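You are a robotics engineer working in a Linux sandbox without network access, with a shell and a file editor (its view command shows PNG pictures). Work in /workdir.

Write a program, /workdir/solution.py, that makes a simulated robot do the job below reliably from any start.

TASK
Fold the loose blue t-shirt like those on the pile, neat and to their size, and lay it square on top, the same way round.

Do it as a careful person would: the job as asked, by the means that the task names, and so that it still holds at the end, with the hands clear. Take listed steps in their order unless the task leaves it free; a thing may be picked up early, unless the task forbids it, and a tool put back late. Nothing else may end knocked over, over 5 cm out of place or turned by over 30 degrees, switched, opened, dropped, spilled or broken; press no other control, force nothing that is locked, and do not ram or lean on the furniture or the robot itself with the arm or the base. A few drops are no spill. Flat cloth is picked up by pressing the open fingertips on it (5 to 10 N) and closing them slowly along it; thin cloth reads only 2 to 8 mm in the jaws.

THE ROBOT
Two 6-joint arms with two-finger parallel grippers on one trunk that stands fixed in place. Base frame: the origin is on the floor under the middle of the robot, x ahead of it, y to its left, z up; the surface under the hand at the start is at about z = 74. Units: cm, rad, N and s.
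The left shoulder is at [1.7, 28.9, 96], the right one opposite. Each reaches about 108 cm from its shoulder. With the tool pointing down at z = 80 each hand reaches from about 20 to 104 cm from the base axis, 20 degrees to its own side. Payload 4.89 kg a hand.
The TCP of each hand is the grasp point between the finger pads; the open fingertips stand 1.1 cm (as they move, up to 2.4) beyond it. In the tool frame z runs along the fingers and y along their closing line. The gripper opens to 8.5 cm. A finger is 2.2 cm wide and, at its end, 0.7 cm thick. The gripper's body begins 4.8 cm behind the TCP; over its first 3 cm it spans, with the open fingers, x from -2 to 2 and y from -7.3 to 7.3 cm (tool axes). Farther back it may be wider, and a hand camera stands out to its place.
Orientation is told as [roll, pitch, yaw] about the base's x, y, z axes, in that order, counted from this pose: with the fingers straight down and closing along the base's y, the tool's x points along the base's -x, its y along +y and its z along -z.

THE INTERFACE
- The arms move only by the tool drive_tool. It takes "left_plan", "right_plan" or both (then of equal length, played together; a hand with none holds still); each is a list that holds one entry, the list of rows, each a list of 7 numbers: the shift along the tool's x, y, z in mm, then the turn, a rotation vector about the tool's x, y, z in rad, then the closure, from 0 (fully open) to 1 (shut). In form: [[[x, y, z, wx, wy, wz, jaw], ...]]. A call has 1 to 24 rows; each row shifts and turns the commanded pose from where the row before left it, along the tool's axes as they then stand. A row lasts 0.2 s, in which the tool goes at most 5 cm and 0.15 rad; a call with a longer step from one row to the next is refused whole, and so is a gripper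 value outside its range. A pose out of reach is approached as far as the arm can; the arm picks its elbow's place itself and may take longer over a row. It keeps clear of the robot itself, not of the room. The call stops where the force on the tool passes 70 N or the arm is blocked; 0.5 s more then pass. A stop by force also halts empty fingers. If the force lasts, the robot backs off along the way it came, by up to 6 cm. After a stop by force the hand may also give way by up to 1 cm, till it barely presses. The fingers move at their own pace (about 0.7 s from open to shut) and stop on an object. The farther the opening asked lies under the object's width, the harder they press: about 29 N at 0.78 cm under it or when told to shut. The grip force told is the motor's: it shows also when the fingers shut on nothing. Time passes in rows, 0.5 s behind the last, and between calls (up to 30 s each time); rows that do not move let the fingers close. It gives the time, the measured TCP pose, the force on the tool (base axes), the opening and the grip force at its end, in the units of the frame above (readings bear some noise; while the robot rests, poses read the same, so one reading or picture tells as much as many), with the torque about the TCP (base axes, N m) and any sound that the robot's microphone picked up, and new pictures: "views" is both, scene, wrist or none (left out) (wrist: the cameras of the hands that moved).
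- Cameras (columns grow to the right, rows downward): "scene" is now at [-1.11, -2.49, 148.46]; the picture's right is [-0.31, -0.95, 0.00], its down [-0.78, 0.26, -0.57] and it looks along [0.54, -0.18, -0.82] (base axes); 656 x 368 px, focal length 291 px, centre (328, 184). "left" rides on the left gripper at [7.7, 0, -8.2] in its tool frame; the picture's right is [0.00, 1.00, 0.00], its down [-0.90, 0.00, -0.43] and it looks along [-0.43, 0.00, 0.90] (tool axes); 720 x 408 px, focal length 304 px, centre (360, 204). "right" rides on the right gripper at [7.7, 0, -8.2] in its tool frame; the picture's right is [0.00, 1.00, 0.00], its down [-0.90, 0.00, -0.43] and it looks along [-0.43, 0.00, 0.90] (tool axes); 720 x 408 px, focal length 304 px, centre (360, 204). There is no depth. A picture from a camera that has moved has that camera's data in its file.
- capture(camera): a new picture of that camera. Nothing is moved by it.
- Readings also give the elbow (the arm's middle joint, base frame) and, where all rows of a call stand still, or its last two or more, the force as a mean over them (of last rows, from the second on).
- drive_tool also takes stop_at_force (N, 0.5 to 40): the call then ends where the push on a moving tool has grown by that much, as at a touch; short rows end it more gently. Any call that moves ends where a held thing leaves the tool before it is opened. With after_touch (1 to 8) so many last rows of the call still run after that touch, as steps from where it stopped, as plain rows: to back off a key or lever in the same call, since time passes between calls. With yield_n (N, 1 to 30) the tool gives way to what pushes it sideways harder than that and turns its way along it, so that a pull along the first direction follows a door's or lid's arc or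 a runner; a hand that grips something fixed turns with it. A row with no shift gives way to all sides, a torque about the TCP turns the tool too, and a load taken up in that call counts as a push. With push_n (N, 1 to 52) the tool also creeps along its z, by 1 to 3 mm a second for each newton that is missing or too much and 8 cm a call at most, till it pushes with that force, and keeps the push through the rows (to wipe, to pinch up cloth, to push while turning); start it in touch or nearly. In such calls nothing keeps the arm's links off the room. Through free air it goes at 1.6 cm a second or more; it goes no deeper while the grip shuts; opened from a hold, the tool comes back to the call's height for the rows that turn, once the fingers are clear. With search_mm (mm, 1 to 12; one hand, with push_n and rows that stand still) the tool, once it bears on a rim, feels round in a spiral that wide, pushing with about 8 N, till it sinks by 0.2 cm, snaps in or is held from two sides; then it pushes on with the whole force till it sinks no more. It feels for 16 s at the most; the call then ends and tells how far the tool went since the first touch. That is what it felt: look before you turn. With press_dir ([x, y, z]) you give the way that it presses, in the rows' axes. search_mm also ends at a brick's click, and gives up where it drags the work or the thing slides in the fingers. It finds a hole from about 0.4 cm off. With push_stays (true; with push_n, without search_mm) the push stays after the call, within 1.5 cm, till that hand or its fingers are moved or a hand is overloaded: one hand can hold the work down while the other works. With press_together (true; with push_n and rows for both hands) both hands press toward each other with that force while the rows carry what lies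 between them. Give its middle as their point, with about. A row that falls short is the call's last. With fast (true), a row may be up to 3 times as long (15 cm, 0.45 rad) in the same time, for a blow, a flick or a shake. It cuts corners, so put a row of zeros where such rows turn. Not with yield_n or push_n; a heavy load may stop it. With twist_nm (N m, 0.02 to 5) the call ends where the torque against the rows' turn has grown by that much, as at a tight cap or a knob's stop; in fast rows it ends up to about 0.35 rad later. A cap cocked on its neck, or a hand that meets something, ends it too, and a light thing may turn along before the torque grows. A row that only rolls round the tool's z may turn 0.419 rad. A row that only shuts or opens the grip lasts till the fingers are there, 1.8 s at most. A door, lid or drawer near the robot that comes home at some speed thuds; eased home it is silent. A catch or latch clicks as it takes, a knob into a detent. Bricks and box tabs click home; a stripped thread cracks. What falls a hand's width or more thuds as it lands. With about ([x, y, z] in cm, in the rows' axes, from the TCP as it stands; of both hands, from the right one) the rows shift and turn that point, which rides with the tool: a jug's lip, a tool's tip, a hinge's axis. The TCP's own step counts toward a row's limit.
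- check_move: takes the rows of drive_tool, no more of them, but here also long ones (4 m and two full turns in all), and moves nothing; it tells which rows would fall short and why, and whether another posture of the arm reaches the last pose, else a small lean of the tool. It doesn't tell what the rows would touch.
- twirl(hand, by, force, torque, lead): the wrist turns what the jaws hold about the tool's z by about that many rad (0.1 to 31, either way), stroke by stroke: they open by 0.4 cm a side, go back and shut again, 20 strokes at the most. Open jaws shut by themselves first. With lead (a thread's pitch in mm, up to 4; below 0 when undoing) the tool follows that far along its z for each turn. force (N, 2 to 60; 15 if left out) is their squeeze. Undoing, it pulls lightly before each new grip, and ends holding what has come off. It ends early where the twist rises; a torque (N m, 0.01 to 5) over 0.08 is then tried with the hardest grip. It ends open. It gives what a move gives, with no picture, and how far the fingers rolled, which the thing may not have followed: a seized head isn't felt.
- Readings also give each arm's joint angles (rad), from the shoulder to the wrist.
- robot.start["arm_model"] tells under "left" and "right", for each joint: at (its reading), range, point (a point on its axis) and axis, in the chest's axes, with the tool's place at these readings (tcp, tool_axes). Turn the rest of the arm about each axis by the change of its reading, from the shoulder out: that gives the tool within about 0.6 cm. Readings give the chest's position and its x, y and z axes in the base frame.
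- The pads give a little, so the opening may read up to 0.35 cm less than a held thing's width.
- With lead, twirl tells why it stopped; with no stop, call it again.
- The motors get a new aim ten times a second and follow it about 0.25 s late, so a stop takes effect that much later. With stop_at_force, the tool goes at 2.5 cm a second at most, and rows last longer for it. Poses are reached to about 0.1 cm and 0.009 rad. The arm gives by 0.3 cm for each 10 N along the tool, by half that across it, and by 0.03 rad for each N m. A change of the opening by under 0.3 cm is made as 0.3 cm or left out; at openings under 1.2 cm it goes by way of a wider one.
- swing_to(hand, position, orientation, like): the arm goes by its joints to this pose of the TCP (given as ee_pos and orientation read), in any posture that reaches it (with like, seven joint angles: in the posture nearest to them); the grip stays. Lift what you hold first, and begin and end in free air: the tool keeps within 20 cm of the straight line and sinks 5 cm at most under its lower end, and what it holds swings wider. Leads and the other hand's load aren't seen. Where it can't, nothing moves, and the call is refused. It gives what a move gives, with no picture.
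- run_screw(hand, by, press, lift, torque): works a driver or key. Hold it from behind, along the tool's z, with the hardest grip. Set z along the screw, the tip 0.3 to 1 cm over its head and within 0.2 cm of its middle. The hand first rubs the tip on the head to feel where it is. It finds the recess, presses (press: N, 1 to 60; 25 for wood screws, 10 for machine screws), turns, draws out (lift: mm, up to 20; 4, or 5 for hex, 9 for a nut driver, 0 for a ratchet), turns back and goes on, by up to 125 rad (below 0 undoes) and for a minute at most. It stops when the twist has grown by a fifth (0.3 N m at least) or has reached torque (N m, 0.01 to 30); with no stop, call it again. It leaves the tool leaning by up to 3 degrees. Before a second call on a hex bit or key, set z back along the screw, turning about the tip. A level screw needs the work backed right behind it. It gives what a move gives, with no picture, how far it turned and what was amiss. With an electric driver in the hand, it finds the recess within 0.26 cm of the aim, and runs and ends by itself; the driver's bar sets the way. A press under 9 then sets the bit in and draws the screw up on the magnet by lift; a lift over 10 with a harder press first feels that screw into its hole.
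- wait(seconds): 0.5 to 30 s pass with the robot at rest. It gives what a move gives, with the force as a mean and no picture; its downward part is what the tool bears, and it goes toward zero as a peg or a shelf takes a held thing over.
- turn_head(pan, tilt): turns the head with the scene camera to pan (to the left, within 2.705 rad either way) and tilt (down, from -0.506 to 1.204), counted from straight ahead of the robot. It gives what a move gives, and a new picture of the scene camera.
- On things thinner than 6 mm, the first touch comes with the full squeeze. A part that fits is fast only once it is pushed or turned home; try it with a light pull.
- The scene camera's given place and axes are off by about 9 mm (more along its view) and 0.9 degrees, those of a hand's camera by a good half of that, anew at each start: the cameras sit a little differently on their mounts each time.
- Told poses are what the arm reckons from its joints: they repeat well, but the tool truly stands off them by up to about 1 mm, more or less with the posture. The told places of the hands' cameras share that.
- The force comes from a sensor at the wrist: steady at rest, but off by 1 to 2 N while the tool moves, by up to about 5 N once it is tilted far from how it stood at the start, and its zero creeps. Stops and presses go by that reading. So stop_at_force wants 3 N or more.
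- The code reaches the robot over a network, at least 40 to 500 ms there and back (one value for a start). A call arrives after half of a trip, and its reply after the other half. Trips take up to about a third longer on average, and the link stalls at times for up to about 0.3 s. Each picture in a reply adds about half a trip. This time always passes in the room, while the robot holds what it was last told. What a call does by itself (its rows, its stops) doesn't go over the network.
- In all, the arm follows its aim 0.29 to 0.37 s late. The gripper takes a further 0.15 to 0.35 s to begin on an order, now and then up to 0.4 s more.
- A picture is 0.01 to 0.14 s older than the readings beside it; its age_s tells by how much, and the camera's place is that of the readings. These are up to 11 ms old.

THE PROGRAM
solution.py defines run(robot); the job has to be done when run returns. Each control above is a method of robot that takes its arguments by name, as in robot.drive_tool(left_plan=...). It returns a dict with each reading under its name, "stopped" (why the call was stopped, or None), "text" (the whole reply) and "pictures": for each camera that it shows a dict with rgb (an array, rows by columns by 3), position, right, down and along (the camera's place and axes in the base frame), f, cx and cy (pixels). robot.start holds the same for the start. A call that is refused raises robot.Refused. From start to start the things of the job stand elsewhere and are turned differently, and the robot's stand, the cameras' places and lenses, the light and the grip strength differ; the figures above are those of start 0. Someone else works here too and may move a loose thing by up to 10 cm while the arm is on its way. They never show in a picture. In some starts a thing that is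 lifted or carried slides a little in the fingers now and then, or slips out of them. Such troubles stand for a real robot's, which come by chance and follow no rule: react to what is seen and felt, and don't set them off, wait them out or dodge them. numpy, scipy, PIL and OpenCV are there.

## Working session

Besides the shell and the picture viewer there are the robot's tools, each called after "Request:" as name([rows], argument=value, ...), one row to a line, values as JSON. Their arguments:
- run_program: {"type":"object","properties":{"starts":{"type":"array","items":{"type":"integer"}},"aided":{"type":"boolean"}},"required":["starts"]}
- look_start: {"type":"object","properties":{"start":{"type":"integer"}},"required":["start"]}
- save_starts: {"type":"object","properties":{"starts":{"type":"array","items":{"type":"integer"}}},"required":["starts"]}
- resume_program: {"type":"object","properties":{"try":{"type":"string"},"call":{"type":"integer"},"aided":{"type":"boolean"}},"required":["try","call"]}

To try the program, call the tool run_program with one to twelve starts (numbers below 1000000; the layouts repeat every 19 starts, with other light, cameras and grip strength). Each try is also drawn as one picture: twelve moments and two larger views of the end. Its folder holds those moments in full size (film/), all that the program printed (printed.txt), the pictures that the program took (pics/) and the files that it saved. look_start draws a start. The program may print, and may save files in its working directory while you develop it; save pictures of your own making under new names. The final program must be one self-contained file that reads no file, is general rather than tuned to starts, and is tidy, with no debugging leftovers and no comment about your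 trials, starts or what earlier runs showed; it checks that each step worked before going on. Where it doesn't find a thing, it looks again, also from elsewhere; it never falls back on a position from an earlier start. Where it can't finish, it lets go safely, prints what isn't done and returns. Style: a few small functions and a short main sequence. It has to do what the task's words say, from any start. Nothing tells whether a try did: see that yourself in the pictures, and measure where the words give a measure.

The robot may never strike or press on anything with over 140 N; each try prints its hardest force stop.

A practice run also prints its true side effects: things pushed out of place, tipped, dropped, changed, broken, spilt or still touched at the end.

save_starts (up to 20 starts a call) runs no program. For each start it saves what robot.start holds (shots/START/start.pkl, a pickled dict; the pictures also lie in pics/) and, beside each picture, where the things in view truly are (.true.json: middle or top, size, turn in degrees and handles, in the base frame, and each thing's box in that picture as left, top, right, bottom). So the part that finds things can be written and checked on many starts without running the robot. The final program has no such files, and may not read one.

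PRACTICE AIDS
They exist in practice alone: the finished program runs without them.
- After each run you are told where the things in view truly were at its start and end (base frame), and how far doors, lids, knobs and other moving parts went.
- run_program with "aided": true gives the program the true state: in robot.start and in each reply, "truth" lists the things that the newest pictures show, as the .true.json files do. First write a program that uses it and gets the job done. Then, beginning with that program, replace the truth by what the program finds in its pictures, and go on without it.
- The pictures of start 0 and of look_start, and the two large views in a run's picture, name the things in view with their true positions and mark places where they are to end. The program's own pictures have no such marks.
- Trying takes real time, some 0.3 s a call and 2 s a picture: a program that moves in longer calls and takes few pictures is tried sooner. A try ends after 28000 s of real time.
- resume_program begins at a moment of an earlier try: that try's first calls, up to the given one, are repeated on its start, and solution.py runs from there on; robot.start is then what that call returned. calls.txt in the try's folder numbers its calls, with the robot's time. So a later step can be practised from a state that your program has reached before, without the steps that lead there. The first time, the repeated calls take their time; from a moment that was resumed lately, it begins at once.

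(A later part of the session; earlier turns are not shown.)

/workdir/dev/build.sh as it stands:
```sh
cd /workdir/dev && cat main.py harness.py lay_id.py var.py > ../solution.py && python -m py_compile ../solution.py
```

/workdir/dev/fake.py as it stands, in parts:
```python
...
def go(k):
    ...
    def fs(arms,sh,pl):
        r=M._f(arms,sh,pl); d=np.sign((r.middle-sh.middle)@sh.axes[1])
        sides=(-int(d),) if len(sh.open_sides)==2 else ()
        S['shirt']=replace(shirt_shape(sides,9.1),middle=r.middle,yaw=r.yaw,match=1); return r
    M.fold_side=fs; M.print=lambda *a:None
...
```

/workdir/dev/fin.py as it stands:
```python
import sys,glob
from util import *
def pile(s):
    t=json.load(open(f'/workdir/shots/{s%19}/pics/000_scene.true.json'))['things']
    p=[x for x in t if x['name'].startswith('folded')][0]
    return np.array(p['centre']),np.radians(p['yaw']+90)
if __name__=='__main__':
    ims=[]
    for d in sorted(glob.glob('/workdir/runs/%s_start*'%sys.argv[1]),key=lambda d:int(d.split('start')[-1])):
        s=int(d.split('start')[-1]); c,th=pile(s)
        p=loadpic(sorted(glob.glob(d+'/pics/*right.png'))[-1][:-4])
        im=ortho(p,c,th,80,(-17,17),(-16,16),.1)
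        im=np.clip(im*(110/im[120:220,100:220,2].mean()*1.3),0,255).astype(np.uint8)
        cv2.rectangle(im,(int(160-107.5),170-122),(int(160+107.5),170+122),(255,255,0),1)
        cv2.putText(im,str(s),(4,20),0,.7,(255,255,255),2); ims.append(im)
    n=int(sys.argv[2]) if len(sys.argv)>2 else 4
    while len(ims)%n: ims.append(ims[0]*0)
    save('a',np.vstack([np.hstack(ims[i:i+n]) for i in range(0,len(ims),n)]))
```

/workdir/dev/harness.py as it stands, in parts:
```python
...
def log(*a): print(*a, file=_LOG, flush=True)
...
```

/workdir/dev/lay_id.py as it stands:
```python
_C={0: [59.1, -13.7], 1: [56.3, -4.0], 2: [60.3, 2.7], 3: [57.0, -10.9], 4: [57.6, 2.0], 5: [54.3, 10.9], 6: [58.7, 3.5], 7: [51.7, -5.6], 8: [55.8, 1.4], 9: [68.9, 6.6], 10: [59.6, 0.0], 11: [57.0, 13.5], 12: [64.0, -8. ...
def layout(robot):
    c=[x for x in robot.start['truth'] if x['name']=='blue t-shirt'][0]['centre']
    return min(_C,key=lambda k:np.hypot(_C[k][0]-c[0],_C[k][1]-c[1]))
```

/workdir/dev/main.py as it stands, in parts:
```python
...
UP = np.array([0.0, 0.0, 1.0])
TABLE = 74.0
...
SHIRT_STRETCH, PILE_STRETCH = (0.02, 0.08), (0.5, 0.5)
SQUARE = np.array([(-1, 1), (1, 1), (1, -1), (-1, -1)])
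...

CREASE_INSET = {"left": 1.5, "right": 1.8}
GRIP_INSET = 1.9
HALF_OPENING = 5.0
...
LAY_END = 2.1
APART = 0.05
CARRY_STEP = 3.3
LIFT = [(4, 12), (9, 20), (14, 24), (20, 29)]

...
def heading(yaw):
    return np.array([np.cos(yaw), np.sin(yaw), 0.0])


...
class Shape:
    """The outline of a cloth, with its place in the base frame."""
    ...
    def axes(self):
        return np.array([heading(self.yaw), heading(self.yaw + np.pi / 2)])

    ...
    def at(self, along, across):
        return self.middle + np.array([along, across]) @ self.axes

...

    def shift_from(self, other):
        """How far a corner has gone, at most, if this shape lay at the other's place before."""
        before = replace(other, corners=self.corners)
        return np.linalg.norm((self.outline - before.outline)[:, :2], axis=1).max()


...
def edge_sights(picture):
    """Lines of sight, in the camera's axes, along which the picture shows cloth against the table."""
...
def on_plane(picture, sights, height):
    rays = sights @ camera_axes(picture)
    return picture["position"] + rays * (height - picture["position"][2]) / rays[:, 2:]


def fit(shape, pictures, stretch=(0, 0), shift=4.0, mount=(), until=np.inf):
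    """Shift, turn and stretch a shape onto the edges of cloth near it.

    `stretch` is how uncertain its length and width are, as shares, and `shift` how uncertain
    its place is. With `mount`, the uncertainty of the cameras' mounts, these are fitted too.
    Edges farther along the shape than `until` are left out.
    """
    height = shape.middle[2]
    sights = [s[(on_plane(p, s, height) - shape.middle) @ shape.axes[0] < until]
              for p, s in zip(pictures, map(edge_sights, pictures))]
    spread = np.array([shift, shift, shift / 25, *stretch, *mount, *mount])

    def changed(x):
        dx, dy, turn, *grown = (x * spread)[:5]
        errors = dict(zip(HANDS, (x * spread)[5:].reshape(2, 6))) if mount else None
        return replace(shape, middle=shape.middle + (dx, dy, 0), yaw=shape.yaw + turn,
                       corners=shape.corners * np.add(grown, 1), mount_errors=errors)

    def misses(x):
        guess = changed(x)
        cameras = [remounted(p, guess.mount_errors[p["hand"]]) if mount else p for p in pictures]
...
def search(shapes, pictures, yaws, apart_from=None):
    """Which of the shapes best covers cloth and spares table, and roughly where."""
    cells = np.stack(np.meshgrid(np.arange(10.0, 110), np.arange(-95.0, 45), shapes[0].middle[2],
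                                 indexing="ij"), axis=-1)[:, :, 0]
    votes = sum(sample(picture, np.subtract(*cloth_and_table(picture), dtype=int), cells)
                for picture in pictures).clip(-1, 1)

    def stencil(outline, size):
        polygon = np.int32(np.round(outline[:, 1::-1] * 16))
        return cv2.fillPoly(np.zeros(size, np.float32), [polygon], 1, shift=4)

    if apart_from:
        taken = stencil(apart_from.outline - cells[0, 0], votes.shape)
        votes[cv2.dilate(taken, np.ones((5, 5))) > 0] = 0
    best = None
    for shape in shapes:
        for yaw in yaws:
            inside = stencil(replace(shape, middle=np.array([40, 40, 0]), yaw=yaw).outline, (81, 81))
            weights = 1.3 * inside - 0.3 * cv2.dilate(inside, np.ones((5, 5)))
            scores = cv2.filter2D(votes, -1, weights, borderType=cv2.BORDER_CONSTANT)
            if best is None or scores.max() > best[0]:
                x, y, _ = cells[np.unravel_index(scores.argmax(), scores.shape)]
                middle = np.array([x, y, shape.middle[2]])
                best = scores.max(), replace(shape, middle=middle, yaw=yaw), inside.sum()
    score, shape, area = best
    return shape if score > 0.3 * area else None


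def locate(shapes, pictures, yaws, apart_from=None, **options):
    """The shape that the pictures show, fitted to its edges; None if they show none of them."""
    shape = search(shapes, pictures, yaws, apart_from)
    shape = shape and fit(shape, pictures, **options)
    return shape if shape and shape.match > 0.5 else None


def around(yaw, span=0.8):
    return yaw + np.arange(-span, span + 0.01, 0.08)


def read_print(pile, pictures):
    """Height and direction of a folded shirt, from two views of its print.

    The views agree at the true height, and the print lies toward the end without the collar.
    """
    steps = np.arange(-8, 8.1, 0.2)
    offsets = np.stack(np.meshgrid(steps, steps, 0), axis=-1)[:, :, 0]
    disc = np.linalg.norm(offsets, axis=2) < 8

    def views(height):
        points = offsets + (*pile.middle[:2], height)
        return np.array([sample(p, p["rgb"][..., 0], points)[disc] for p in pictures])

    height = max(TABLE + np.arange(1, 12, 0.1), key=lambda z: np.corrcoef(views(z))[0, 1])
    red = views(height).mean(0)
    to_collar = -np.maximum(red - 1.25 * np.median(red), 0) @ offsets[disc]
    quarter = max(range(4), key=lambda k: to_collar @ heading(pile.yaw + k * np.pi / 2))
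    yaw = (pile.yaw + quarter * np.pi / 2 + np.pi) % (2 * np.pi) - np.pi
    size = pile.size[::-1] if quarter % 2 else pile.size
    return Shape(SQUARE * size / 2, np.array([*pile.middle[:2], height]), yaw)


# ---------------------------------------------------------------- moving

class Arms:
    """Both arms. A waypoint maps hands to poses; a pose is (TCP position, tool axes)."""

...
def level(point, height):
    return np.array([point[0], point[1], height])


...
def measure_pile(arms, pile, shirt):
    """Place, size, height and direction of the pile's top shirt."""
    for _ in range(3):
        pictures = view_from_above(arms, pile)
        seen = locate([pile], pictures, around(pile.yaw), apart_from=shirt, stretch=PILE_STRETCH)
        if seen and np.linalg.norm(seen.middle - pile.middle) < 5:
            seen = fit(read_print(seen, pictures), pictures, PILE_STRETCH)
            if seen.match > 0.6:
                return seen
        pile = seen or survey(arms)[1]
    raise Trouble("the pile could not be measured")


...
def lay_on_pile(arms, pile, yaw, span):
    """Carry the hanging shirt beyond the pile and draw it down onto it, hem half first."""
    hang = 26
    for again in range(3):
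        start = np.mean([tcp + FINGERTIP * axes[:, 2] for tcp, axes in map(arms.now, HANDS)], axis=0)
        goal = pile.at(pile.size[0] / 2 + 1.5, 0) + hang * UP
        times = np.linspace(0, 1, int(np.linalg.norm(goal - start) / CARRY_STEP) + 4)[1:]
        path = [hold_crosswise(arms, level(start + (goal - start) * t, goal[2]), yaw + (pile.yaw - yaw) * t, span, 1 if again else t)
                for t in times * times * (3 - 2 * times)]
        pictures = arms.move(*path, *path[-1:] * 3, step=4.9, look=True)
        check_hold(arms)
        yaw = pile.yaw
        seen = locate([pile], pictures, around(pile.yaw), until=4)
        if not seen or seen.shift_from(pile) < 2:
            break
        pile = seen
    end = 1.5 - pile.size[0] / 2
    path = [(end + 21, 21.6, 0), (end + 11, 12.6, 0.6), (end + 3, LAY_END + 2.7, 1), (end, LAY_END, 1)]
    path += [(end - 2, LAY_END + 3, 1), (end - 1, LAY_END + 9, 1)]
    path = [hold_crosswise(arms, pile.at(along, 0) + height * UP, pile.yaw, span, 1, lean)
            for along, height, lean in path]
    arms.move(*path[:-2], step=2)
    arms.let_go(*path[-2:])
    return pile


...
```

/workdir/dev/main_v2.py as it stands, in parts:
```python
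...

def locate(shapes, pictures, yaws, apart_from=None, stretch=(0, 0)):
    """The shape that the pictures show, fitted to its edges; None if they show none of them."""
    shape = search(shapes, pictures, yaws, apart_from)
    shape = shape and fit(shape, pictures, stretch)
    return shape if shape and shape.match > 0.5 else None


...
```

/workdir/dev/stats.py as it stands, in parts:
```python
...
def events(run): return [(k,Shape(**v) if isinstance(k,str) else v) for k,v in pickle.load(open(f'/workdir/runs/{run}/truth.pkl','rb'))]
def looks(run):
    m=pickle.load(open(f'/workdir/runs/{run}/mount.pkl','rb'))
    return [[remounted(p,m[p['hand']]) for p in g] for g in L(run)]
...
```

Request:
run_program(starts=[247,248,249,250,251,253,254,256,257,261,263,265], aided=true)

```text
start 247: the program ran to its end; ended at 107 s after 31 calls; force stops 0; side effects: none; picture: runs/013_start247/film.png
truly, at the start (base frame, cm): blue t-shirt middle [59.1, -13.7, 74.2], its own corners (two of the hem, then the upper outer ends) [[30.8, 0.8, 74.2], [35.9, -35.3, 74.3], [75.5, -39.1, 74.3], [67.8, 15.3, 74.3]], the middle of its top edge [81.3, -10.5, 74.2], 100% lying open; folded blue t-shirt middle [46.0, -52.5, 77.1], turned -66.0 degrees; folded blue t-shirt middle [46.8, -51.6, 75.0], turned -69.0 degrees; puncture caddy middle [49.0, 38.5, 75.5], turned -90.0 degrees
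truly, at the end (base frame, cm): blue t-shirt middle [46.3, -52.5, 79.5], its own corners (two of the hem, then the upper outer ends) [[53.3, -40.3, 78.4], [57.8, -54.4, 79.6], [52.3, -49.1, 79.6], [52.7, -50.6, 78.9]], the middle of its top edge [56.9, -48.3, 78.5], 29% lying open; folded blue t-shirt middle [46.0, -52.5, 77.1], turned -66.0 degrees; folded blue t-shirt middle [46.8, -51.6, 75.0], turned -69.0 degrees
Done: the shirt lies folded on the pile, its edges within 1.4 cm of the pile's.

start 248: the program ran to its end; ended at 100 s after 31 calls; force stops 0; side effects: none; picture: runs/013_start248/film.png
truly, at the start (base frame, cm): blue t-shirt middle [56.3, -4.0, 74.2], its own corners (two of the hem, then the upper outer ends) [[27.1, 8.5, 74.2], [34.6, -27.2, 74.3], [74.3, -28.3, 74.3], [63.0, 25.5, 74.3]], the middle of its top edge [78.2, 0.6, 74.2], 100% lying open; caddy leaflet middle [78.9, 60.0, 87.3], turned -90.0 degrees; folded blue t-shirt middle [41.0, -47.1, 77.1], turned -100.0 degrees; folded blue t-shirt middle [42.0, -47.5, 75.0], turned -103.0 degrees; puncture caddy middle [44.0, 48.5, 75.5], turned -90.0 degrees; glue tube middle [55.5, 66.0, 78.0], turned -90.0 degrees
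truly, at the end (base frame, cm): blue t-shirt middle [40.5, -47.3, 79.5], its own corners (two of the hem, then the upper outer ends) [[52.6, -42.6, 78.3], [49.4, -59.5, 78.0], [46.9, -44.7, 80.6], [44.7, -50.1, 79.2]], the middle of its top edge [51.9, -49.6, 78.3], 28% lying open; folded blue t-shirt middle [41.0, -47.1, 77.1], turned -100.0 degrees; folded blue t-shirt middle [42.0, -47.5, 75.0], turned -103.0 degrees
Done: the shirt lies folded on the pile, its edges within 0.9 cm of the pile's.

start 249: the program ran to its end; ended at 103 s after 31 calls; force stops 0; side effects: none; picture: runs/013_start249/film.png
truly, at the start (base frame, cm): blue t-shirt middle [60.3, 2.7, 74.2], its own corners (two of the hem, then the upper outer ends) [[30.6, 14.0, 74.2], [39.6, -21.3, 74.3], [79.3, -20.7, 74.3], [65.8, 32.5, 74.3]], the middle of its top edge [82.0, 8.3, 74.2], 100% lying open; folded blue t-shirt middle [42.1, -43.6, 77.1], turned -72.0 degrees; folded blue t-shirt middle [43.0, -42.3, 75.0], turned -75.0 degrees; puncture caddy middle [44.0, 48.5, 75.5], turned -90.0 degrees; caddy leaflet middle [78.8, 60.0, 87.3], turned -90.0 degrees
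truly, at the end (base frame, cm): blue t-shirt middle [41.8, -44.7, 79.7], its own corners (two of the hem, then the upper outer ends) [[50.6, -36.3, 78.6], [55.2, -48.4, 78.2], [46.9, -43.5, 79.2], [48.1, -47.8, 80.6]], the middle of its top edge [52.7, -41.6, 78.3], 26% lying open; folded blue t-shirt middle [42.1, -43.6, 77.1], turned -72.0 degrees; folded blue t-shirt middle [43.0, -42.3, 75.0], turned -75.0 degrees
Done: the shirt lies folded on the pile, its edges within 1.1 cm of the pile's.

start 250: the program ran to its end; ended at 126 s after 35 calls; force stops 0; side effects: none; picture: runs/013_start250/film.png
truly, at the start (base frame, cm): blue t-shirt middle [57.0, -10.9, 74.2], its own corners (two of the hem, then the upper outer ends) [[28.8, 3.7, 74.2], [33.7, -32.4, 74.3], [73.2, -36.3, 74.3], [65.9, 18.0, 74.3]], the middle of its top edge [79.2, -7.8, 74.2], 100% lying open; folded blue t-shirt middle [52.7, -49.4, 77.1], turned -89.0 degrees; folded blue t-shirt middle [53.6, -49.0, 75.0], turned -92.0 degrees; puncture caddy middle [44.0, 43.5, 75.5], turned -90.0 degrees
truly, at the end (base frame, cm): blue t-shirt middle [51.8, -49.8, 79.6], its own corners (two of the hem, then the upper outer ends) [[62.7, -47.0, 78.9], [62.5, -55.8, 78.7], [57.2, -44.7, 79.9], [56.2, -49.9, 78.7]], the middle of its top edge [63.4, -50.6, 78.5], 25% lying open; folded blue t-shirt middle [52.7, -49.4, 77.1], turned -89.0 degrees; folded blue t-shirt middle [53.6, -49.0, 75.0], turned -92.0 degrees
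Done: the shirt lies folded on the pile, its edges within 0.9 cm of the pile's.

start 251: the program ran to its end; ended at 104 s after 31 calls; force stops 0; side effects: none; picture: runs/013_start251/film.png
truly, at the start (base frame, cm): blue t-shirt middle [57.6, 2.0, 74.2], its own corners (two of the hem, then the upper outer ends) [[27.1, 11.1, 74.2], [38.7, -23.5, 74.3], [78.3, -20.0, 74.2], [60.9, 32.1, 74.3]], the middle of its top edge [78.8, 9.1, 74.2], 100% lying open; folded blue t-shirt middle [49.3, -45.3, 77.1], turned -58.0 degrees; folded blue t-shirt middle [49.8, -44.4, 75.0], turned -61.0 degrees; puncture caddy middle [44.0, 48.5, 75.5], turned -90.0 degrees
truly, at the end (base frame, cm): blue t-shirt middle [49.8, -46.0, 79.6], its own corners (two of the hem, then the upper outer ends) [[56.8, -36.7, 78.6], [63.4, -47.0, 78.2], [53.9, -42.8, 80.1], [56.3, -48.1, 80.0]], the middle of its top edge [59.8, -39.9, 78.2], 27% lying open; folded blue t-shirt middle [49.3, -45.3, 77.1], turned -58.0 degrees; folded blue t-shirt middle [49.8, -44.4, 75.0], turned -61.0 degrees
Done: the shirt lies folded on the pile, its edges within 0.7 cm of the pile's.

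start 253: the program ran to its end; ended at 110 s after 31 calls; force stops 0; side effects: none; picture: runs/013_start253/film.png
truly, at the start (base frame, cm): blue t-shirt middle [58.7, 3.5, 74.2], its own corners (two of the hem, then the upper outer ends) [[30.2, 17.5, 74.2], [35.9, -18.5, 74.3], [75.5, -21.6, 74.3], [66.9, 32.6, 74.3]], the middle of its top edge [80.8, 7.0, 74.2], 100% lying open; folded blue t-shirt middle [44.1, -47.2, 77.1], turned -99.0 degrees; folded blue t-shirt middle [45.1, -47.7, 75.0], turned -102.0 degrees; puncture caddy middle [44.0, 48.5, 75.5], turned -90.0 degrees
truly, at the end (base frame, cm): blue t-shirt middle [44.0, -47.5, 79.6], its own corners (two of the hem, then the upper outer ends) [[55.6, -44.3, 78.7], [53.2, -56.2, 78.9], [49.6, -46.4, 79.2], [48.4, -52.4, 79.8]], the middle of its top edge [55.5, -49.9, 79.1], 27% lying open; folded blue t-shirt middle [44.1, -47.2, 77.1], turned -99.0 degrees; folded blue t-shirt middle [45.1, -47.7, 75.0], turned -102.0 degrees
Done: the shirt lies folded on the pile, its edges within 0.8 cm of the pile's.

start 254: the program ran to its end; ended at 109 s after 31 calls; force stops 0; side effects: none; picture: runs/013_start254/film.png
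truly, at the start (base frame, cm): blue t-shirt middle [51.7, -5.6, 74.2], its own corners (two of the hem, then the upper outer ends) [[24.5, 10.7, 74.2], [27.1, -25.7, 74.3], [66.4, -32.1, 74.3], [62.3, 22.7, 74.3]], the middle of its top edge [74.0, -4.0, 74.2], 100% lying open; folded blue t-shirt middle [43.2, -47.0, 77.1], turned -94.0 degrees; puncture caddy middle [44.0, 48.5, 75.5], turned -90.0 degrees; folded blue t-shirt middle [44.1, -47.0, 75.0], turned -96.0 degrees; caddy leaflet middle [78.9, 60.0, 87.3], turned -90.0 degrees
truly, at the end (base frame, cm): blue t-shirt middle [42.1, -47.2, 79.5], its own corners (two of the hem, then the upper outer ends) [[55.1, -43.7, 78.5], [50.5, -54.5, 79.8], [47.2, -40.8, 79.9], [44.6, -52.7, 79.0]], the middle of its top edge [54.2, -48.2, 78.5], 26% lying open; folded blue t-shirt middle [43.2, -47.0, 77.1], turned -94.0 degrees; folded blue t-shirt middle [44.1, -47.0, 75.0], turned -96.0 degrees
Done: the shirt lies folded on the pile, its edges within 1.3 cm of the pile's.

start 256: the program ran to its end; ended at 110 s after 31 calls; force stops 0; side effects: none; picture: runs/013_start256/film.png
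truly, at the start (base frame, cm): blue t-shirt middle [68.9, 6.6, 74.2], its own corners (two of the hem, then the upper outer ends) [[42.0, 23.5, 74.2], [44.0, -13.0, 74.3], [83.0, -20.1, 74.3], [80.1, 34.7, 74.3]], the middle of its top edge [91.3, 7.9, 74.2], 100% lying open; folded blue t-shirt middle [52.8, -40.9, 77.1], turned -100.0 degrees; folded blue t-shirt middle [53.8, -41.3, 75.0], turned -102.0 degrees; puncture caddy middle [54.0, 53.5, 75.5], turned -90.0 degrees
truly, at the end (base frame, cm): blue t-shirt middle [52.0, -41.4, 79.5], its own corners (two of the hem, then the upper outer ends) [[64.1, -38.5, 78.6], [60.7, -51.3, 79.3], [58.1, -39.7, 79.4], [54.8, -47.5, 79.6]], the middle of its top edge [63.4, -43.7, 78.9], 27% lying open; folded blue t-shirt middle [52.8, -40.9, 77.1], turned -100.0 degrees; folded blue t-shirt middle [53.8, -41.3, 75.0], turned -102.0 degrees
Done: the shirt lies folded on the pile, its edges within 0.8 cm of the pile's.

start 257: the program ran to its end; ended at 110 s after 31 calls; force stops 0; side effects: none; picture: runs/013_start257/film.png
truly, at the start (base frame, cm): blue t-shirt middle [59.6, 0.0, 74.2], its own corners (two of the hem, then the upper outer ends) [[30.9, 13.6, 74.2], [37.1, -22.4, 74.3], [76.7, -25.0, 74.3], [67.5, 29.1, 74.3]], the middle of its top edge [81.7, 3.7, 74.2], 100% lying open; folded blue t-shirt middle [41.2, -40.5, 77.1], turned -90.0 degrees; puncture caddy middle [44.0, 48.5, 75.5], turned -90.0 degrees; folded blue t-shirt middle [42.1, -40.2, 75.0], turned -93.0 degrees; caddy leaflet middle [78.9, 60.0, 87.3], turned -90.0 degrees
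truly, at the end (base frame, cm): blue t-shirt middle [41.3, -40.9, 79.6], its own corners (two of the hem, then the upper outer ends) [[51.3, -36.6, 79.9], [52.5, -45.8, 78.6], [47.4, -41.7, 78.8], [46.5, -45.8, 79.8]], the middle of its top edge [52.9, -41.7, 78.5], 26% lying open; folded blue t-shirt middle [41.2, -40.5, 77.1], turned -90.0 degrees; folded blue t-shirt middle [42.1, -40.2, 75.0], turned -93.0 degrees
Done: the shirt lies folded on the pile, its edges within 0.6 cm of the pile's.

start 261: the program ran to its end; ended at 104 s after 31 calls; force stops 0; side effects: none; picture: runs/013_start261/film.png
truly, at the start (base frame, cm): blue t-shirt middle [66.7, 9.5, 74.2], its own corners (two of the hem, then the upper outer ends) [[41.4, 28.6, 74.2], [40.1, -7.8, 74.3], [78.4, -18.4, 74.3], [80.3, 36.4, 74.3]], the middle of its top edge [89.1, 8.7, 74.2], 100% lying open; puncture caddy middle [54.0, 58.5, 75.5], turned -90.0 degrees; folded blue t-shirt middle [58.3, -40.6, 77.1], turned -85.0 degrees; folded blue t-shirt middle [59.5, -39.8, 75.0], turned -87.0 degrees
truly, at the end (base frame, cm): blue t-shirt middle [58.3, -41.0, 79.4], its own corners (two of the hem, then the upper outer ends) [[69.5, -34.4, 78.3], [70.6, -49.9, 78.0], [65.2, -40.3, 79.2], [64.5, -42.8, 80.2]], the middle of its top edge [69.3, -39.4, 78.4], 29% lying open; folded blue t-shirt middle [58.3, -40.6, 77.1], turned -85.0 degrees; folded blue t-shirt middle [59.5, -39.8, 75.0], turned -87.0 degrees
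Done: the shirt lies folded on the pile, its edges within 1.6 cm of the pile's.

start 263: the program ran to its end; ended at 112 s after 31 calls; force stops 0; side effects: none; picture: runs/013_start263/film.png
truly, at the start (base frame, cm): blue t-shirt middle [58.0, 1.3, 74.2], its own corners (two of the hem, then the upper outer ends) [[27.0, 7.8, 74.2], [41.3, -25.7, 74.3], [80.5, -19.0, 74.2], [58.9, 31.5, 74.3]], the middle of its top edge [78.6, 10.0, 74.2], 100% lying open; folded blue t-shirt middle [40.0, -46.2, 77.1], turned -87.0 degrees; folded blue t-shirt middle [41.0, -45.6, 75.0], turned -90.0 degrees; puncture caddy middle [44.0, 48.5, 75.5], turned -90.0 degrees
truly, at the end (base frame, cm): blue t-shirt middle [39.2, -46.9, 79.4], its own corners (two of the hem, then the upper outer ends) [[48.9, -43.7, 79.9], [49.6, -52.0, 78.8], [47.0, -45.2, 79.3], [43.7, -52.2, 80.4]], the middle of its top edge [50.9, -46.1, 78.3], 27% lying open; folded blue t-shirt middle [40.0, -46.2, 77.1], turned -87.0 degrees; folded blue t-shirt middle [41.0, -45.6, 75.0], turned -90.0 degrees
Done: the shirt lies folded on the pile, its edges within 1.1 cm of the pile's.

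start 265: the program ran to its end; ended at 118 s after 31 calls; force stops 0; side effects: none; picture: runs/013_start265/film.png
truly, at the start (base frame, cm): blue t-shirt middle [56.8, 2.5, 74.2], its own corners (two of the hem, then the upper outer ends) [[31.2, 21.3, 74.2], [30.4, -15.1, 74.3], [68.9, -25.2, 74.3], [70.1, 29.7, 74.3]], the middle of its top edge [79.2, 2.0, 74.2], 100% lying open; folded blue t-shirt middle [47.3, -50.4, 77.1], turned -96.0 degrees; folded blue t-shirt middle [48.3, -50.7, 75.0], turned -99.0 degrees; puncture caddy middle [44.0, 48.5, 75.5], turned -90.0 degrees
truly, at the end (base frame, cm): blue t-shirt middle [46.4, -50.9, 79.5], its own corners (two of the hem, then the upper outer ends) [[58.3, -47.5, 78.6], [55.9, -59.3, 79.2], [52.9, -47.4, 79.9], [49.5, -56.9, 80.4]], the middle of its top edge [58.0, -53.0, 78.4], 27% lying open; folded blue t-shirt middle [47.3, -50.4, 77.1], turned -96.0 degrees; folded blue t-shirt middle [48.3, -50.7, 75.0], turned -99.0 degrees
Done: the shirt lies folded on the pile, its edges within 1.0 cm of the pile's.
```

```bash
cd /workdir/dev; python stats.py 013; grep -h -B1 "lay_on_pile" ../runs/013_*/log.txt | grep -c . ; for d in ../runs/013_*; do grep -B5 lay_on_pile $d/log.txt | grep -E "fit|lay_on" | cut -c1-75 | tr '\n' ' '; grep -B3 lay_on_pile $d/log.txt | head -1 | grep -oE "F\[[^]]*\]" | tr '\n' ' '; echo; done
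```

```text
247/0  2.0 4.2 1.5 |strip 18.7 |hem 12,8 10,-7 neck 11.7,-0.6 top 82.0 far -11.9 11.3 =23.2 |w 55/51 47/47 68/76>61/68 |u -11.2 12.7 v -12.8 12.0 wf 19.9
248/1  3.0 4.2 2.2 |strip 18.6 |hem 11,6 10,-11 neck 11.2,-0.6 top 81.8 far -12.6 9.7 =22.3 |w 73/63 43/63 73/69>59/59 |u -12.0 12.1 v -12.3 10.7 wf 19.9
249/2  2.0 5.0 2.2 |strip 18.2 |hem 10,4 11,-9 neck 10.7,-1.4 top 82.2 far -11.6 8.0 =19.6 |w 48/51 48/48 81/81>69/81 |u -12.1 12.0 v -12.6 10.0 wf 19.2
250/3  3.0 5.0 1.5 |strip 18.1 |hem 10,2 10,-7 neck 10.7,-1.4 top 81.6 far -11.1 8.0 =19.1 |w 40/48 44/24 44/44 72/76>68/76 |u -12.2 12.0 v -11.8 10.4 wf 19.2
251/4  3.0 4.2 1.5 |strip 17.9 |hem 11,3 11,-9 neck 11.8,-1.0 top 81.6 far -12.3 9.3 =21.6 |w 39/48 45/48 81/67>64/56 |u -11.6 12.7 v -12.6 9.9 wf 18.3
253/6  2.0 4.2 2.2 |strip 17.8 |hem 11,5 10,-7 neck 11.7,-0.9 top 81.9 far -12.1 10.3 =22.4 |w 39/47 44/52 68/68>47/60 |u -11.8 12.6 v -12.8 10.6 wf 19.2
254/7  3.0 5.0 2.2 |strip 17.7 |hem 12,4 8,-7 neck 11.1,-0.4 top 81.8 far -10.4 8.6 =18.9 |w 43/52 43/49 64/75>61/75 |u -12.4 12.5 v -11.5 10.6 wf 18.8
256/9  2.0 5.0 1.5 |strip 18.3 |hem 11,4 10,-9 neck 10.9,-0.9 top 82.0 far -12.2 9.4 =21.6 |w 60/52 64/56 84/76>84/80 |u -11.9 12.5 v -12.7 10.6 wf 19.7
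257/10 3.0 4.2 2.2 |strip 17.5 |hem 10,4 11,-5 neck 11.7,-1.2 top 81.6 far -10.2 9.0 =19.2 |w 44/48 53/53 71/71>61/63 |u -11.2 13.1 v -11.3 10.5 wf 19.0
261/14 2.0 4.2 1.5 |strip 18.6 |hem 12,5 11,-10 neck 11.1,0.2 top 81.8 far -11.3 10.4 =21.8 |w 48/51 48/56 80/72>72/67 |u -11.7 12.2 v -12.6 11.8 wf 19.7
263/16 3.0 5.0 1.5 |strip 18.4 |hem 9,2 9,-6 neck 10.9,-0.5 top 81.7 far -11.7 8.9 =20.6 |w 48/51 51/48 75/68>71/68 |u -12.1 11.9 v -11.9 10.3 wf 19.5
265/18 2.0 5.0 2.2 |strip 18.0 |hem 11,4 9,-8 neck 10.9,-1.5 top 81.9 far -12.6 8.7 =21.3 |w 43/40 49/49 73/76>69/76 |u -12.3 12.4 v -12.2 10.7 wf 19.3
35
    fit mid[ 46.38 -52.66  77.4 ] yaw21.1 size[22.58 20.15] open() match0.9     lay_on_pile mid[ 46.17 -52.63  77.4 ] yaw22.4 size[22.58 20.15] open()  F[2. 1. 4.] F[1. 1. 4.] 
    fit mid[ 40.95 -47.32  77.  ] yaw-13.2 size[22.7  20.53] open() match0.     lay_on_pile mid[ 40.85 -47.05  77.  ] yaw-12.5 size[22.7  20.53] open() F[ 7. -1. 14.] F[ 4. -0.  6.] 
    fit mid[ 42.59 -43.9   77.5 ] yaw14.8 size[22.52 20.07] open() match0.9     lay_on_pile mid[ 42.22 -43.84  77.5 ] yaw16.6 size[22.52 20.07] open()  F[0. 1. 4.] F[ 1. -0.  3.] 
    fit mid[ 70.  -84.   77.7] yaw-5.5 size[22.25 20.04] open() match0.00     lay_on_pile mid[ 52.8  -49.57  77.7 ] yaw-0.9 size[22.25 20.04] open()  F[3. 0. 2.] F[2. 0. 3.] 
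    fit mid[ 49.78 -45.31  77.8 ] yaw29.0 size[22.5  20.01] open() match0.9     lay_on_pile mid[ 49.45 -45.32  77.8 ] yaw30.1 size[22.5  20.01] open()  F[ 0. -0.  4.] F[0. 1. 1.] 
    fit mid[ 54.  -84.   77.6] yaw-2.6 size[22.34 20.23] open() match0.00     lay_on_pile mid[ 44.08 -47.21  77.6 ] yaw-11.7 size[22.34 20.23] open() F[ 2. -1.  2.] F[2. 0. 2.] 
    fit mid[ 56.  -84.   77.5] yaw2.5 size[22.27 20.11] open() match0.00     lay_on_pile mid[ 43.18 -46.93  77.5 ] yaw-6.7 size[22.27 20.11] open()  F[ 2. -2.  6.] F[2. 1. 4.] 
    fit mid[ 66.  -85.   77.7] yaw-2.2 size[22.24 20.11] open() match0.00     lay_on_pile mid[ 53.01 -41.01  77.7 ] yaw-11.4 size[22.24 20.11] open() F[ 1. -3.  2.] F[1. 1. 2.] 
    fit mid[ 41.65 -40.58  77.6 ] yaw-3.5 size[22.38 20.13] open() match0.9     lay_on_pile mid[ 41.38 -40.48  77.6 ] yaw-2.4 size[22.38 20.13] open()  F[2. 0. 5.] F[2. 0. 2.] 
    fit mid[ 58.36 -40.91  77.3 ] yaw3.2 size[22.54 20.3 ] open() match1.00     lay_on_pile mid[ 58.36 -40.79  77.3 ] yaw3.6 size[22.54 20.3 ] open() m F[ 3. -1.  7.] F[3. 0. 5.] 
    fit mid[ 40.44 -46.54  77.6 ] yaw-0.5 size[22.3  20.07] open() match0.9     lay_on_pile mid[ 40.11 -46.3   77.6 ] yaw0.9 size[22.3  20.07] open() m F[2. 0. 4.] F[2. 2. 2.] 
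    fit mid[ 63. -85.  77.] yaw-3.7 size[22.56 20.36] open() match0.00     lay_on_pile mid[ 47.3  -50.32  77.  ] yaw-8.3 size[22.56 20.36] open()  F[ 5. -3.  7.] F[4. 1. 5.] 
```

View /workdir/my/a.png

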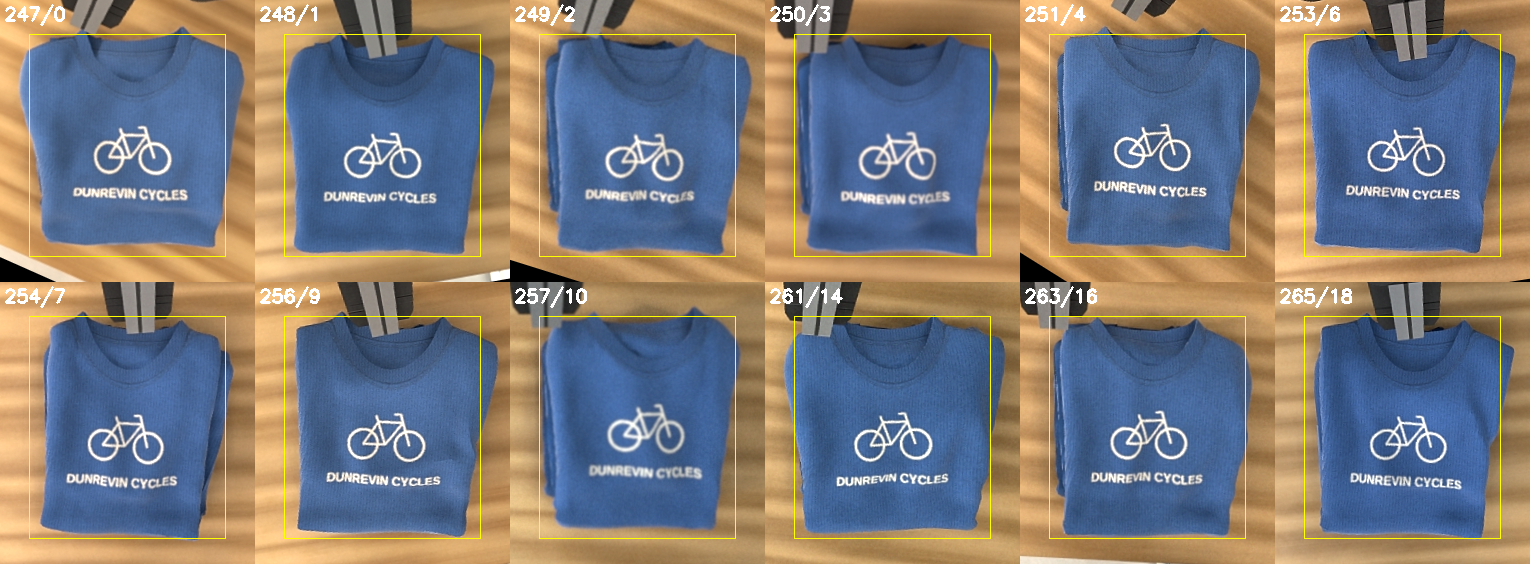

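```bash
cd /workdir/dev; cp main.py main_v3.py; python - <<'EOF'
s=open('main.py').read()
def rep(a,b):
    global s
    assert s.count(a)==1,(a,s.count(a))
    s=s.replace(a,b)
def cut(a,b,new):
    global s
    i=s.index(a); j=s.index(b,i); s=s[:i]+new+s[j:]
rep('''    def shift_from(self, other):''','''    def covers(self, points, margin=2.0):
        """Which of the points lie inside the outline or within the margin of it."""
        polygon = np.float32(self.outline[:, :2])
        return np.array([cv2.pointPolygonTest(polygon, (x, y), True) > -margin for x, y, _ in points], bool)

    def shift_from(self, other):''')
rep("mount=(), until=np.inf):","mount=(), apart_from=None):")
cut('''    Edges farther along the shape''','''    spread = np''','''    """
    height = shape.middle[2]
    sights = [edge_sights(picture) for picture in pictures]
    if apart_from:
        sights = [s[~apart_from.covers(on_plane(p, s, height))] for p, s in zip(pictures, sights)]
''')
cut('''    def stencil(outline, size):''','''            weights = 1.3''','''    if apart_from:
        votes[apart_from.covers(cells.reshape(-1, 3)).reshape(votes.shape)] = 0
    best = None
    for shape in shapes:
        for yaw in yaws:
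            outline = replace(shape, middle=np.array([40, 40, 0]), yaw=yaw).outline
            inside = cv2.fillPoly(np.zeros((81, 81), np.float32), [np.int32(outline[:, 1::-1] * 16)], 1, shift=4)
''')
rep(".clip(-1, 1)\n\n",".clip(-1, 1)\n")
rep("apart_from=None, **options):","apart_from=None, stretch=(0, 0)):")
rep("fit(shape, pictures, **options)","fit(shape, pictures, stretch, apart_from=apart_from)")
cut('''    red = views(height).mean(0)''','''

# ---------------------------------------------------------------- moving''','''    red = views(height).mean(0)
    ink = np.maximum(red - 1.25 * np.median(red), 0)
    quarter = max(range(4), key=lambda k: -ink @ offsets[disc] @ heading(pile.yaw + k * np.pi / 2))
    rough = (pile.yaw + quarter * np.pi / 2 + np.pi) % (2 * np.pi) - np.pi

    def lined_up(yaw):
        lines = np.subtract.outer(steps, offsets[disc] @ heading(yaw))
        return ((np.exp(-(lines / 0.3) ** 2) @ ink) ** 2).sum()

    size = pile.size[::-1] if quarter % 2 else pile.size
    return Shape(SQUARE * size / 2, level(pile.middle, height), max(rough + np.arange(-0.1, 0.1, 0.005), key=lined_up))
''')
rep('''            seen = fit(read_print(seen, pictures), pictures, PILE_STRETCH)
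            if seen.match > 0.6:
                return seen
''','''            printed = read_print(seen, pictures)
            seen = fit(printed, pictures, PILE_STRETCH, apart_from=shirt)
            if seen.match > 0.6:
                return replace(seen, yaw=printed.yaw)
''')
rep('''        seen = locate([pile], pictures, around(pile.yaw), until=4)
''','''        behind_cloth = Shape(SQUARE * (20, 70), pile.at(26, 0), pile.yaw)
        seen = locate([pile], pictures, around(pile.yaw), apart_from=behind_cloth)
''')
rep('{"left": 1.5, "right": 1.8}','{"left": 1.0, "right": 1.3}')
rep("goal = pile.at(pile.size[0] / 2 + 1.5, 0)","goal = pile.at(pile.size[0] / 2 + 1.5, LEAN_SAG)")
rep("pile.at(along, 0) + height * UP, pile.yaw, span, 1, lean","pile.at(along, LEAN_SAG) + height * UP, pile.yaw, span, 1, lean")
rep("APART = 0.05\n","APART = 0.05\nLEAN_SAG = 0.4\n")
open('main.py','w').write(s)
EOF
cat > /tmp/p.py <<'EOF'
import sys; sys.path.insert(0,'/workdir/dev')
from stats import *
import time
for d in sorted(glob.glob('/workdir/runs/013_*')):
    run=d.split('/')[-1]; k=int(run[-3:]); c,th=tp(k); P=looks(run); E=events(run)
    PT=Shape(SQUARE*(12.2,10.75),np.array([*c[:2],78.1]),th); loc=lambda p:((np.array(p)-PT.middle)@PT.axes.T)
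    pics=P[3]+P[4]; shirt=[v for n,v in E if n=='fit'][1]; t=time.time()
    p=locate([Shape(SQUARE*11,(TABLE+3)*UP)],pics,around(0),apart_from=shirt,stretch=PILE_STRETCH); pr=read_print(p,pics); p=replace(fit(pr,pics,PILE_STRETCH,apart_from=shirt),yaw=pr.yaw); t=time.time()-t
    out=[]
    for off in [(0,0),(6,5),(-8,0),(0,-9),(3,-3)]:
        g=replace(p,middle=p.at(*off)); s=locate([g],P[-3],around(p.yaw),apart_from=Shape(SQUARE*(20,70),p.at(26,0),p.yaw))
        out.append('%.1f/%.2f'%(s.shift_from(p),s.match) if s else None)
    T=[v for n,v in E if not isinstance(n,str) and v['name']=='blue t-shirt'][-1]; C=loc(T['corners']); near=C[np.argsort(C[:,0])[:2],1]
    print(k,loc(p.middle),'%.1f'%np.degrees(p.yaw-th),'%.1fs'%t,out,'near',np.sort(near),'%.1f'%near.mean())
EOF
python /tmp/p.py
```

```text
247 [ 0.1 -0.2] -0.5 0.4s ['0.9/0.96', '0.9/0.96', '0.9/0.96', '0.9/0.96', '0.9/0.96'] near [-9.5  9.2] -0.2
248 [-0.2  0.0] -0.5 0.4s ['1.1/0.99', '1.1/0.99', '1.1/0.99', '1.1/0.99', '1.1/0.99'] near [-9.2  9.8] 0.3
249 [ 0.0 -0.3] -0.1 0.5s ['1.2/0.96', '1.2/0.96', '1.2/0.96', '1.2/0.96', '1.2/0.96'] near [-9.1  9.0] -0.1
250 [ 0.1 -0.2] -0.0 0.3s ['0.8/0.99', '0.8/0.99', '0.8/0.99', '0.8/0.99', '0.8/0.99'] near [-8.7  9.5] 0.4
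251 [ 0.1 -0.1] -0.3 0.6s ['1.0/0.98', '1.0/0.98', '1.0/0.98', '1.0/0.98', '1.0/0.98'] near [-8.7  8.9] 0.1
253 [-0.0 -0.0] -0.3 0.3s ['1.0/0.99', '1.0/0.99', '1.0/0.99', '1.0/0.99', '1.0/0.99'] near [-8.5  9.1] 0.3
254 [-0.0  0.1] -0.3 0.4s ['0.8/1.00', '0.8/1.00', '0.8/1.00', '0.8/1.00', '0.8/1.00'] near [-8.0  9.5] 0.8
256 [ 0.2 -0.1] 0.1 0.4s ['0.8/0.97', '0.8/0.97', '0.8/0.97', '0.8/0.97', '0.8/0.97'] near [-9.1  9.4] 0.2
257 [ 0.2  0.0] -0.2 0.5s ['1.2/0.96', '1.2/0.96', '1.2/0.96', '1.2/0.96', '1.2/0.96'] near [-8.8  8.2] -0.3
261 [ 0.0 -0.2] 0.1 0.5s ['0.6/1.00', '0.6/1.00', '0.6/1.00', '0.6/1.00', '0.6/1.00'] near [-8.9  9.6] 0.3
263 [ 0.1 -0.1] -0.1 0.6s ['1.3/0.96', '1.3/0.96', '1.3/0.96', '1.3/0.96', '1.3/0.96'] near [-9.1  9.2] 0.1
265 [-0.0  0.1] -0.3 0.3s ['0.7/0.98', '0.7/0.98', '0.7/0.98', '0.7/0.98', '0.7/0.98'] near [-8.9  8.9] 0.0
```

```bash
cd /workdir/dev; cat > var.py <<'EOF'
def variant(robot):
    global GRIP_INSET, HALF_OPENING
    order=[0,3,5,7,8,11,12,13,14,15,17,18]; i=order.index(layout(robot))
    a,b=[(0,0),(1,1),(0,1),(1,0),(0,0),(1,1),(1,0),(0,1),(1,0),(0,1),(0,0),(1,1)][i]
    GRIP_INSET=(3.0,3.7)[a]; HALF_OPENING=(5.0,5.8)[b]
    log('VAR',GRIP_INSET,HALF_OPENING)
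EOF
sh build.sh; sed -i 's/shirt_shape(sides,9.1)/shirt_shape(sides,9.4)/' fake.py; python fake.py "GRIP_INSET=3.7" | grep -v '^[0-9]* $' | cut -c1-200; python -c "print([266+k for k in [0,3,5,7,8,11,12,13,14,15,17,18]])"
```

```text
0 wrists 12.2 lift_by_middle>pinch@[57 -6 77] | wrists 12.3 lift_by_middle@[58 -6 79] | wrists 12.6 lay_on_pile@[ 40 -61  82] | wrists 12.2 lay_on_pile>let_go@[ 38 -61  87]
1 wrists 12.2 lift_by_middle>pinch@[55 -5 77] | wrists 12.3 lift_by_middle@[56 -5 79] | wrists 12.7 lay_on_pile@[ 75  -1 106]
2 wrists 12.2 lift_by_middle>pinch@[62 -8 77] | wrists 12.3 lift_by_middle@[63 -8 79] | wrists 12.7 lay_on_pile@[ 80  -5 106]
3 wrists 12.2 lift_by_middle>pinch@[55 -6 77] | wrists 12.3 lift_by_middle@[56 -6 79] | wrists 12.7 lay_on_pile@[ 75  -4 106]
4 wrists 12.2 lift_by_middle>pinch@[60 -9 77] | wrists 12.3 lift_by_middle@[61 -8 79] | wrists 12.7 lay_on_pile@[ 79  -3 106] | wrists 12.8 lay_on_pile>let_go@[ 43 -55  87]
5 wrists 12.2 lift_by_middle>pinch@[53 -8 77] | wrists 12.3 lift_by_middle@[54 -8 79] | wrists 12.7 lay_on_pile@[ 73 -10 106]
6 wrists 12.2 lift_by_middle>pinch@[59 -8 77] | wrists 12.3 lift_by_middle@[60 -8 79] | wrists 12.7 lay_on_pile@[ 79  -6 106]
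7 wrists 12.2 lift_by_middle>pinch@[51 -6 77] | wrists 12.3 lift_by_middle@[51 -6 79] | wrists 12.7 lay_on_pile@[ 71  -5 106]
8 wrists 12.2 lift_by_middle>pinch@[56 -9 77] | wrists 12.3 lift_by_middle@[56 -9 79] | wrists 12.7 lay_on_pile@[ 75 -10 106]
9 wrists 12.2 lift_by_middle>pinch@[69 -8 77] | wrists 12.3 lift_by_middle@[69 -8 79]
10 wrists 12.2 lift_by_middle>pinch@[ 60 -11  77] | wrists 12.3 lift_by_middle@[ 61 -11  79] | wrists 12.7 lay_on_pile@[ 79  -9 106]
11 wrists 12.2 lift_by_middle>pinch@[60 -7 77] | wrists 12.3 lift_by_middle@[60 -7 79] | wrists 12.7 lay_on_pile@[ 79  -6 106]
12 wrists 12.2 lift_by_middle>pinch@[63 -6 77] | wrists 12.3 lift_by_middle@[64 -6 79] | wrists 12.8 lay_on_pile@[ 82  -7 106]
13 wrists 12.2 lift_by_middle>pinch@[60 -2 77] | wrists 12.3 lift_by_middle@[60 -2 79] | wrists 12.7 lay_on_pile@[ 77  -1 106]
14 wrists 12.2 lift_by_middle>pinch@[65 -8 77] | wrists 12.3 lift_by_middle@[66 -8 79]
15 wrists 12.2 lift_by_middle>pinch@[ 64 -10  77] | wrists 12.3 lift_by_middle@[ 64 -10  79] | wrists 12.7 lay_on_pile@[ 82  -3 106]
16 wrists 12.2 lift_by_middle>pinch@[61 -9 77] | wrists 12.3 lift_by_middle@[62 -9 79] | wrists 12.7 lay_on_pile@[ 79  -3 106]
17 wrists 12.2 lift_by_middle>pinch@[50 -3 77] | wrists 12.3 lift_by_middle@[50 -3 79] | wrists 12.7 lay_on_pile@[ 70  -2 106]
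18 wrists 12.2 lift_by_middle>pinch@[56 -8 77] | wrists 12.3 lift_by_middle@[56 -8 79] | wrists 12.7 lay_on_pile@[ 75  -9 106]
min {'wrists': 12.2, 'upper': 17.4, 'fore': 16.8, 'wall': 9.2, 'cam': 8.3, 'back': 10.8, 'reach': -0.0, 'elbow': 2.7, 'roll': 4.3}
[266, 269, 271, 273, 274, 277, 278, 279, 280, 281, 283, 284]
```

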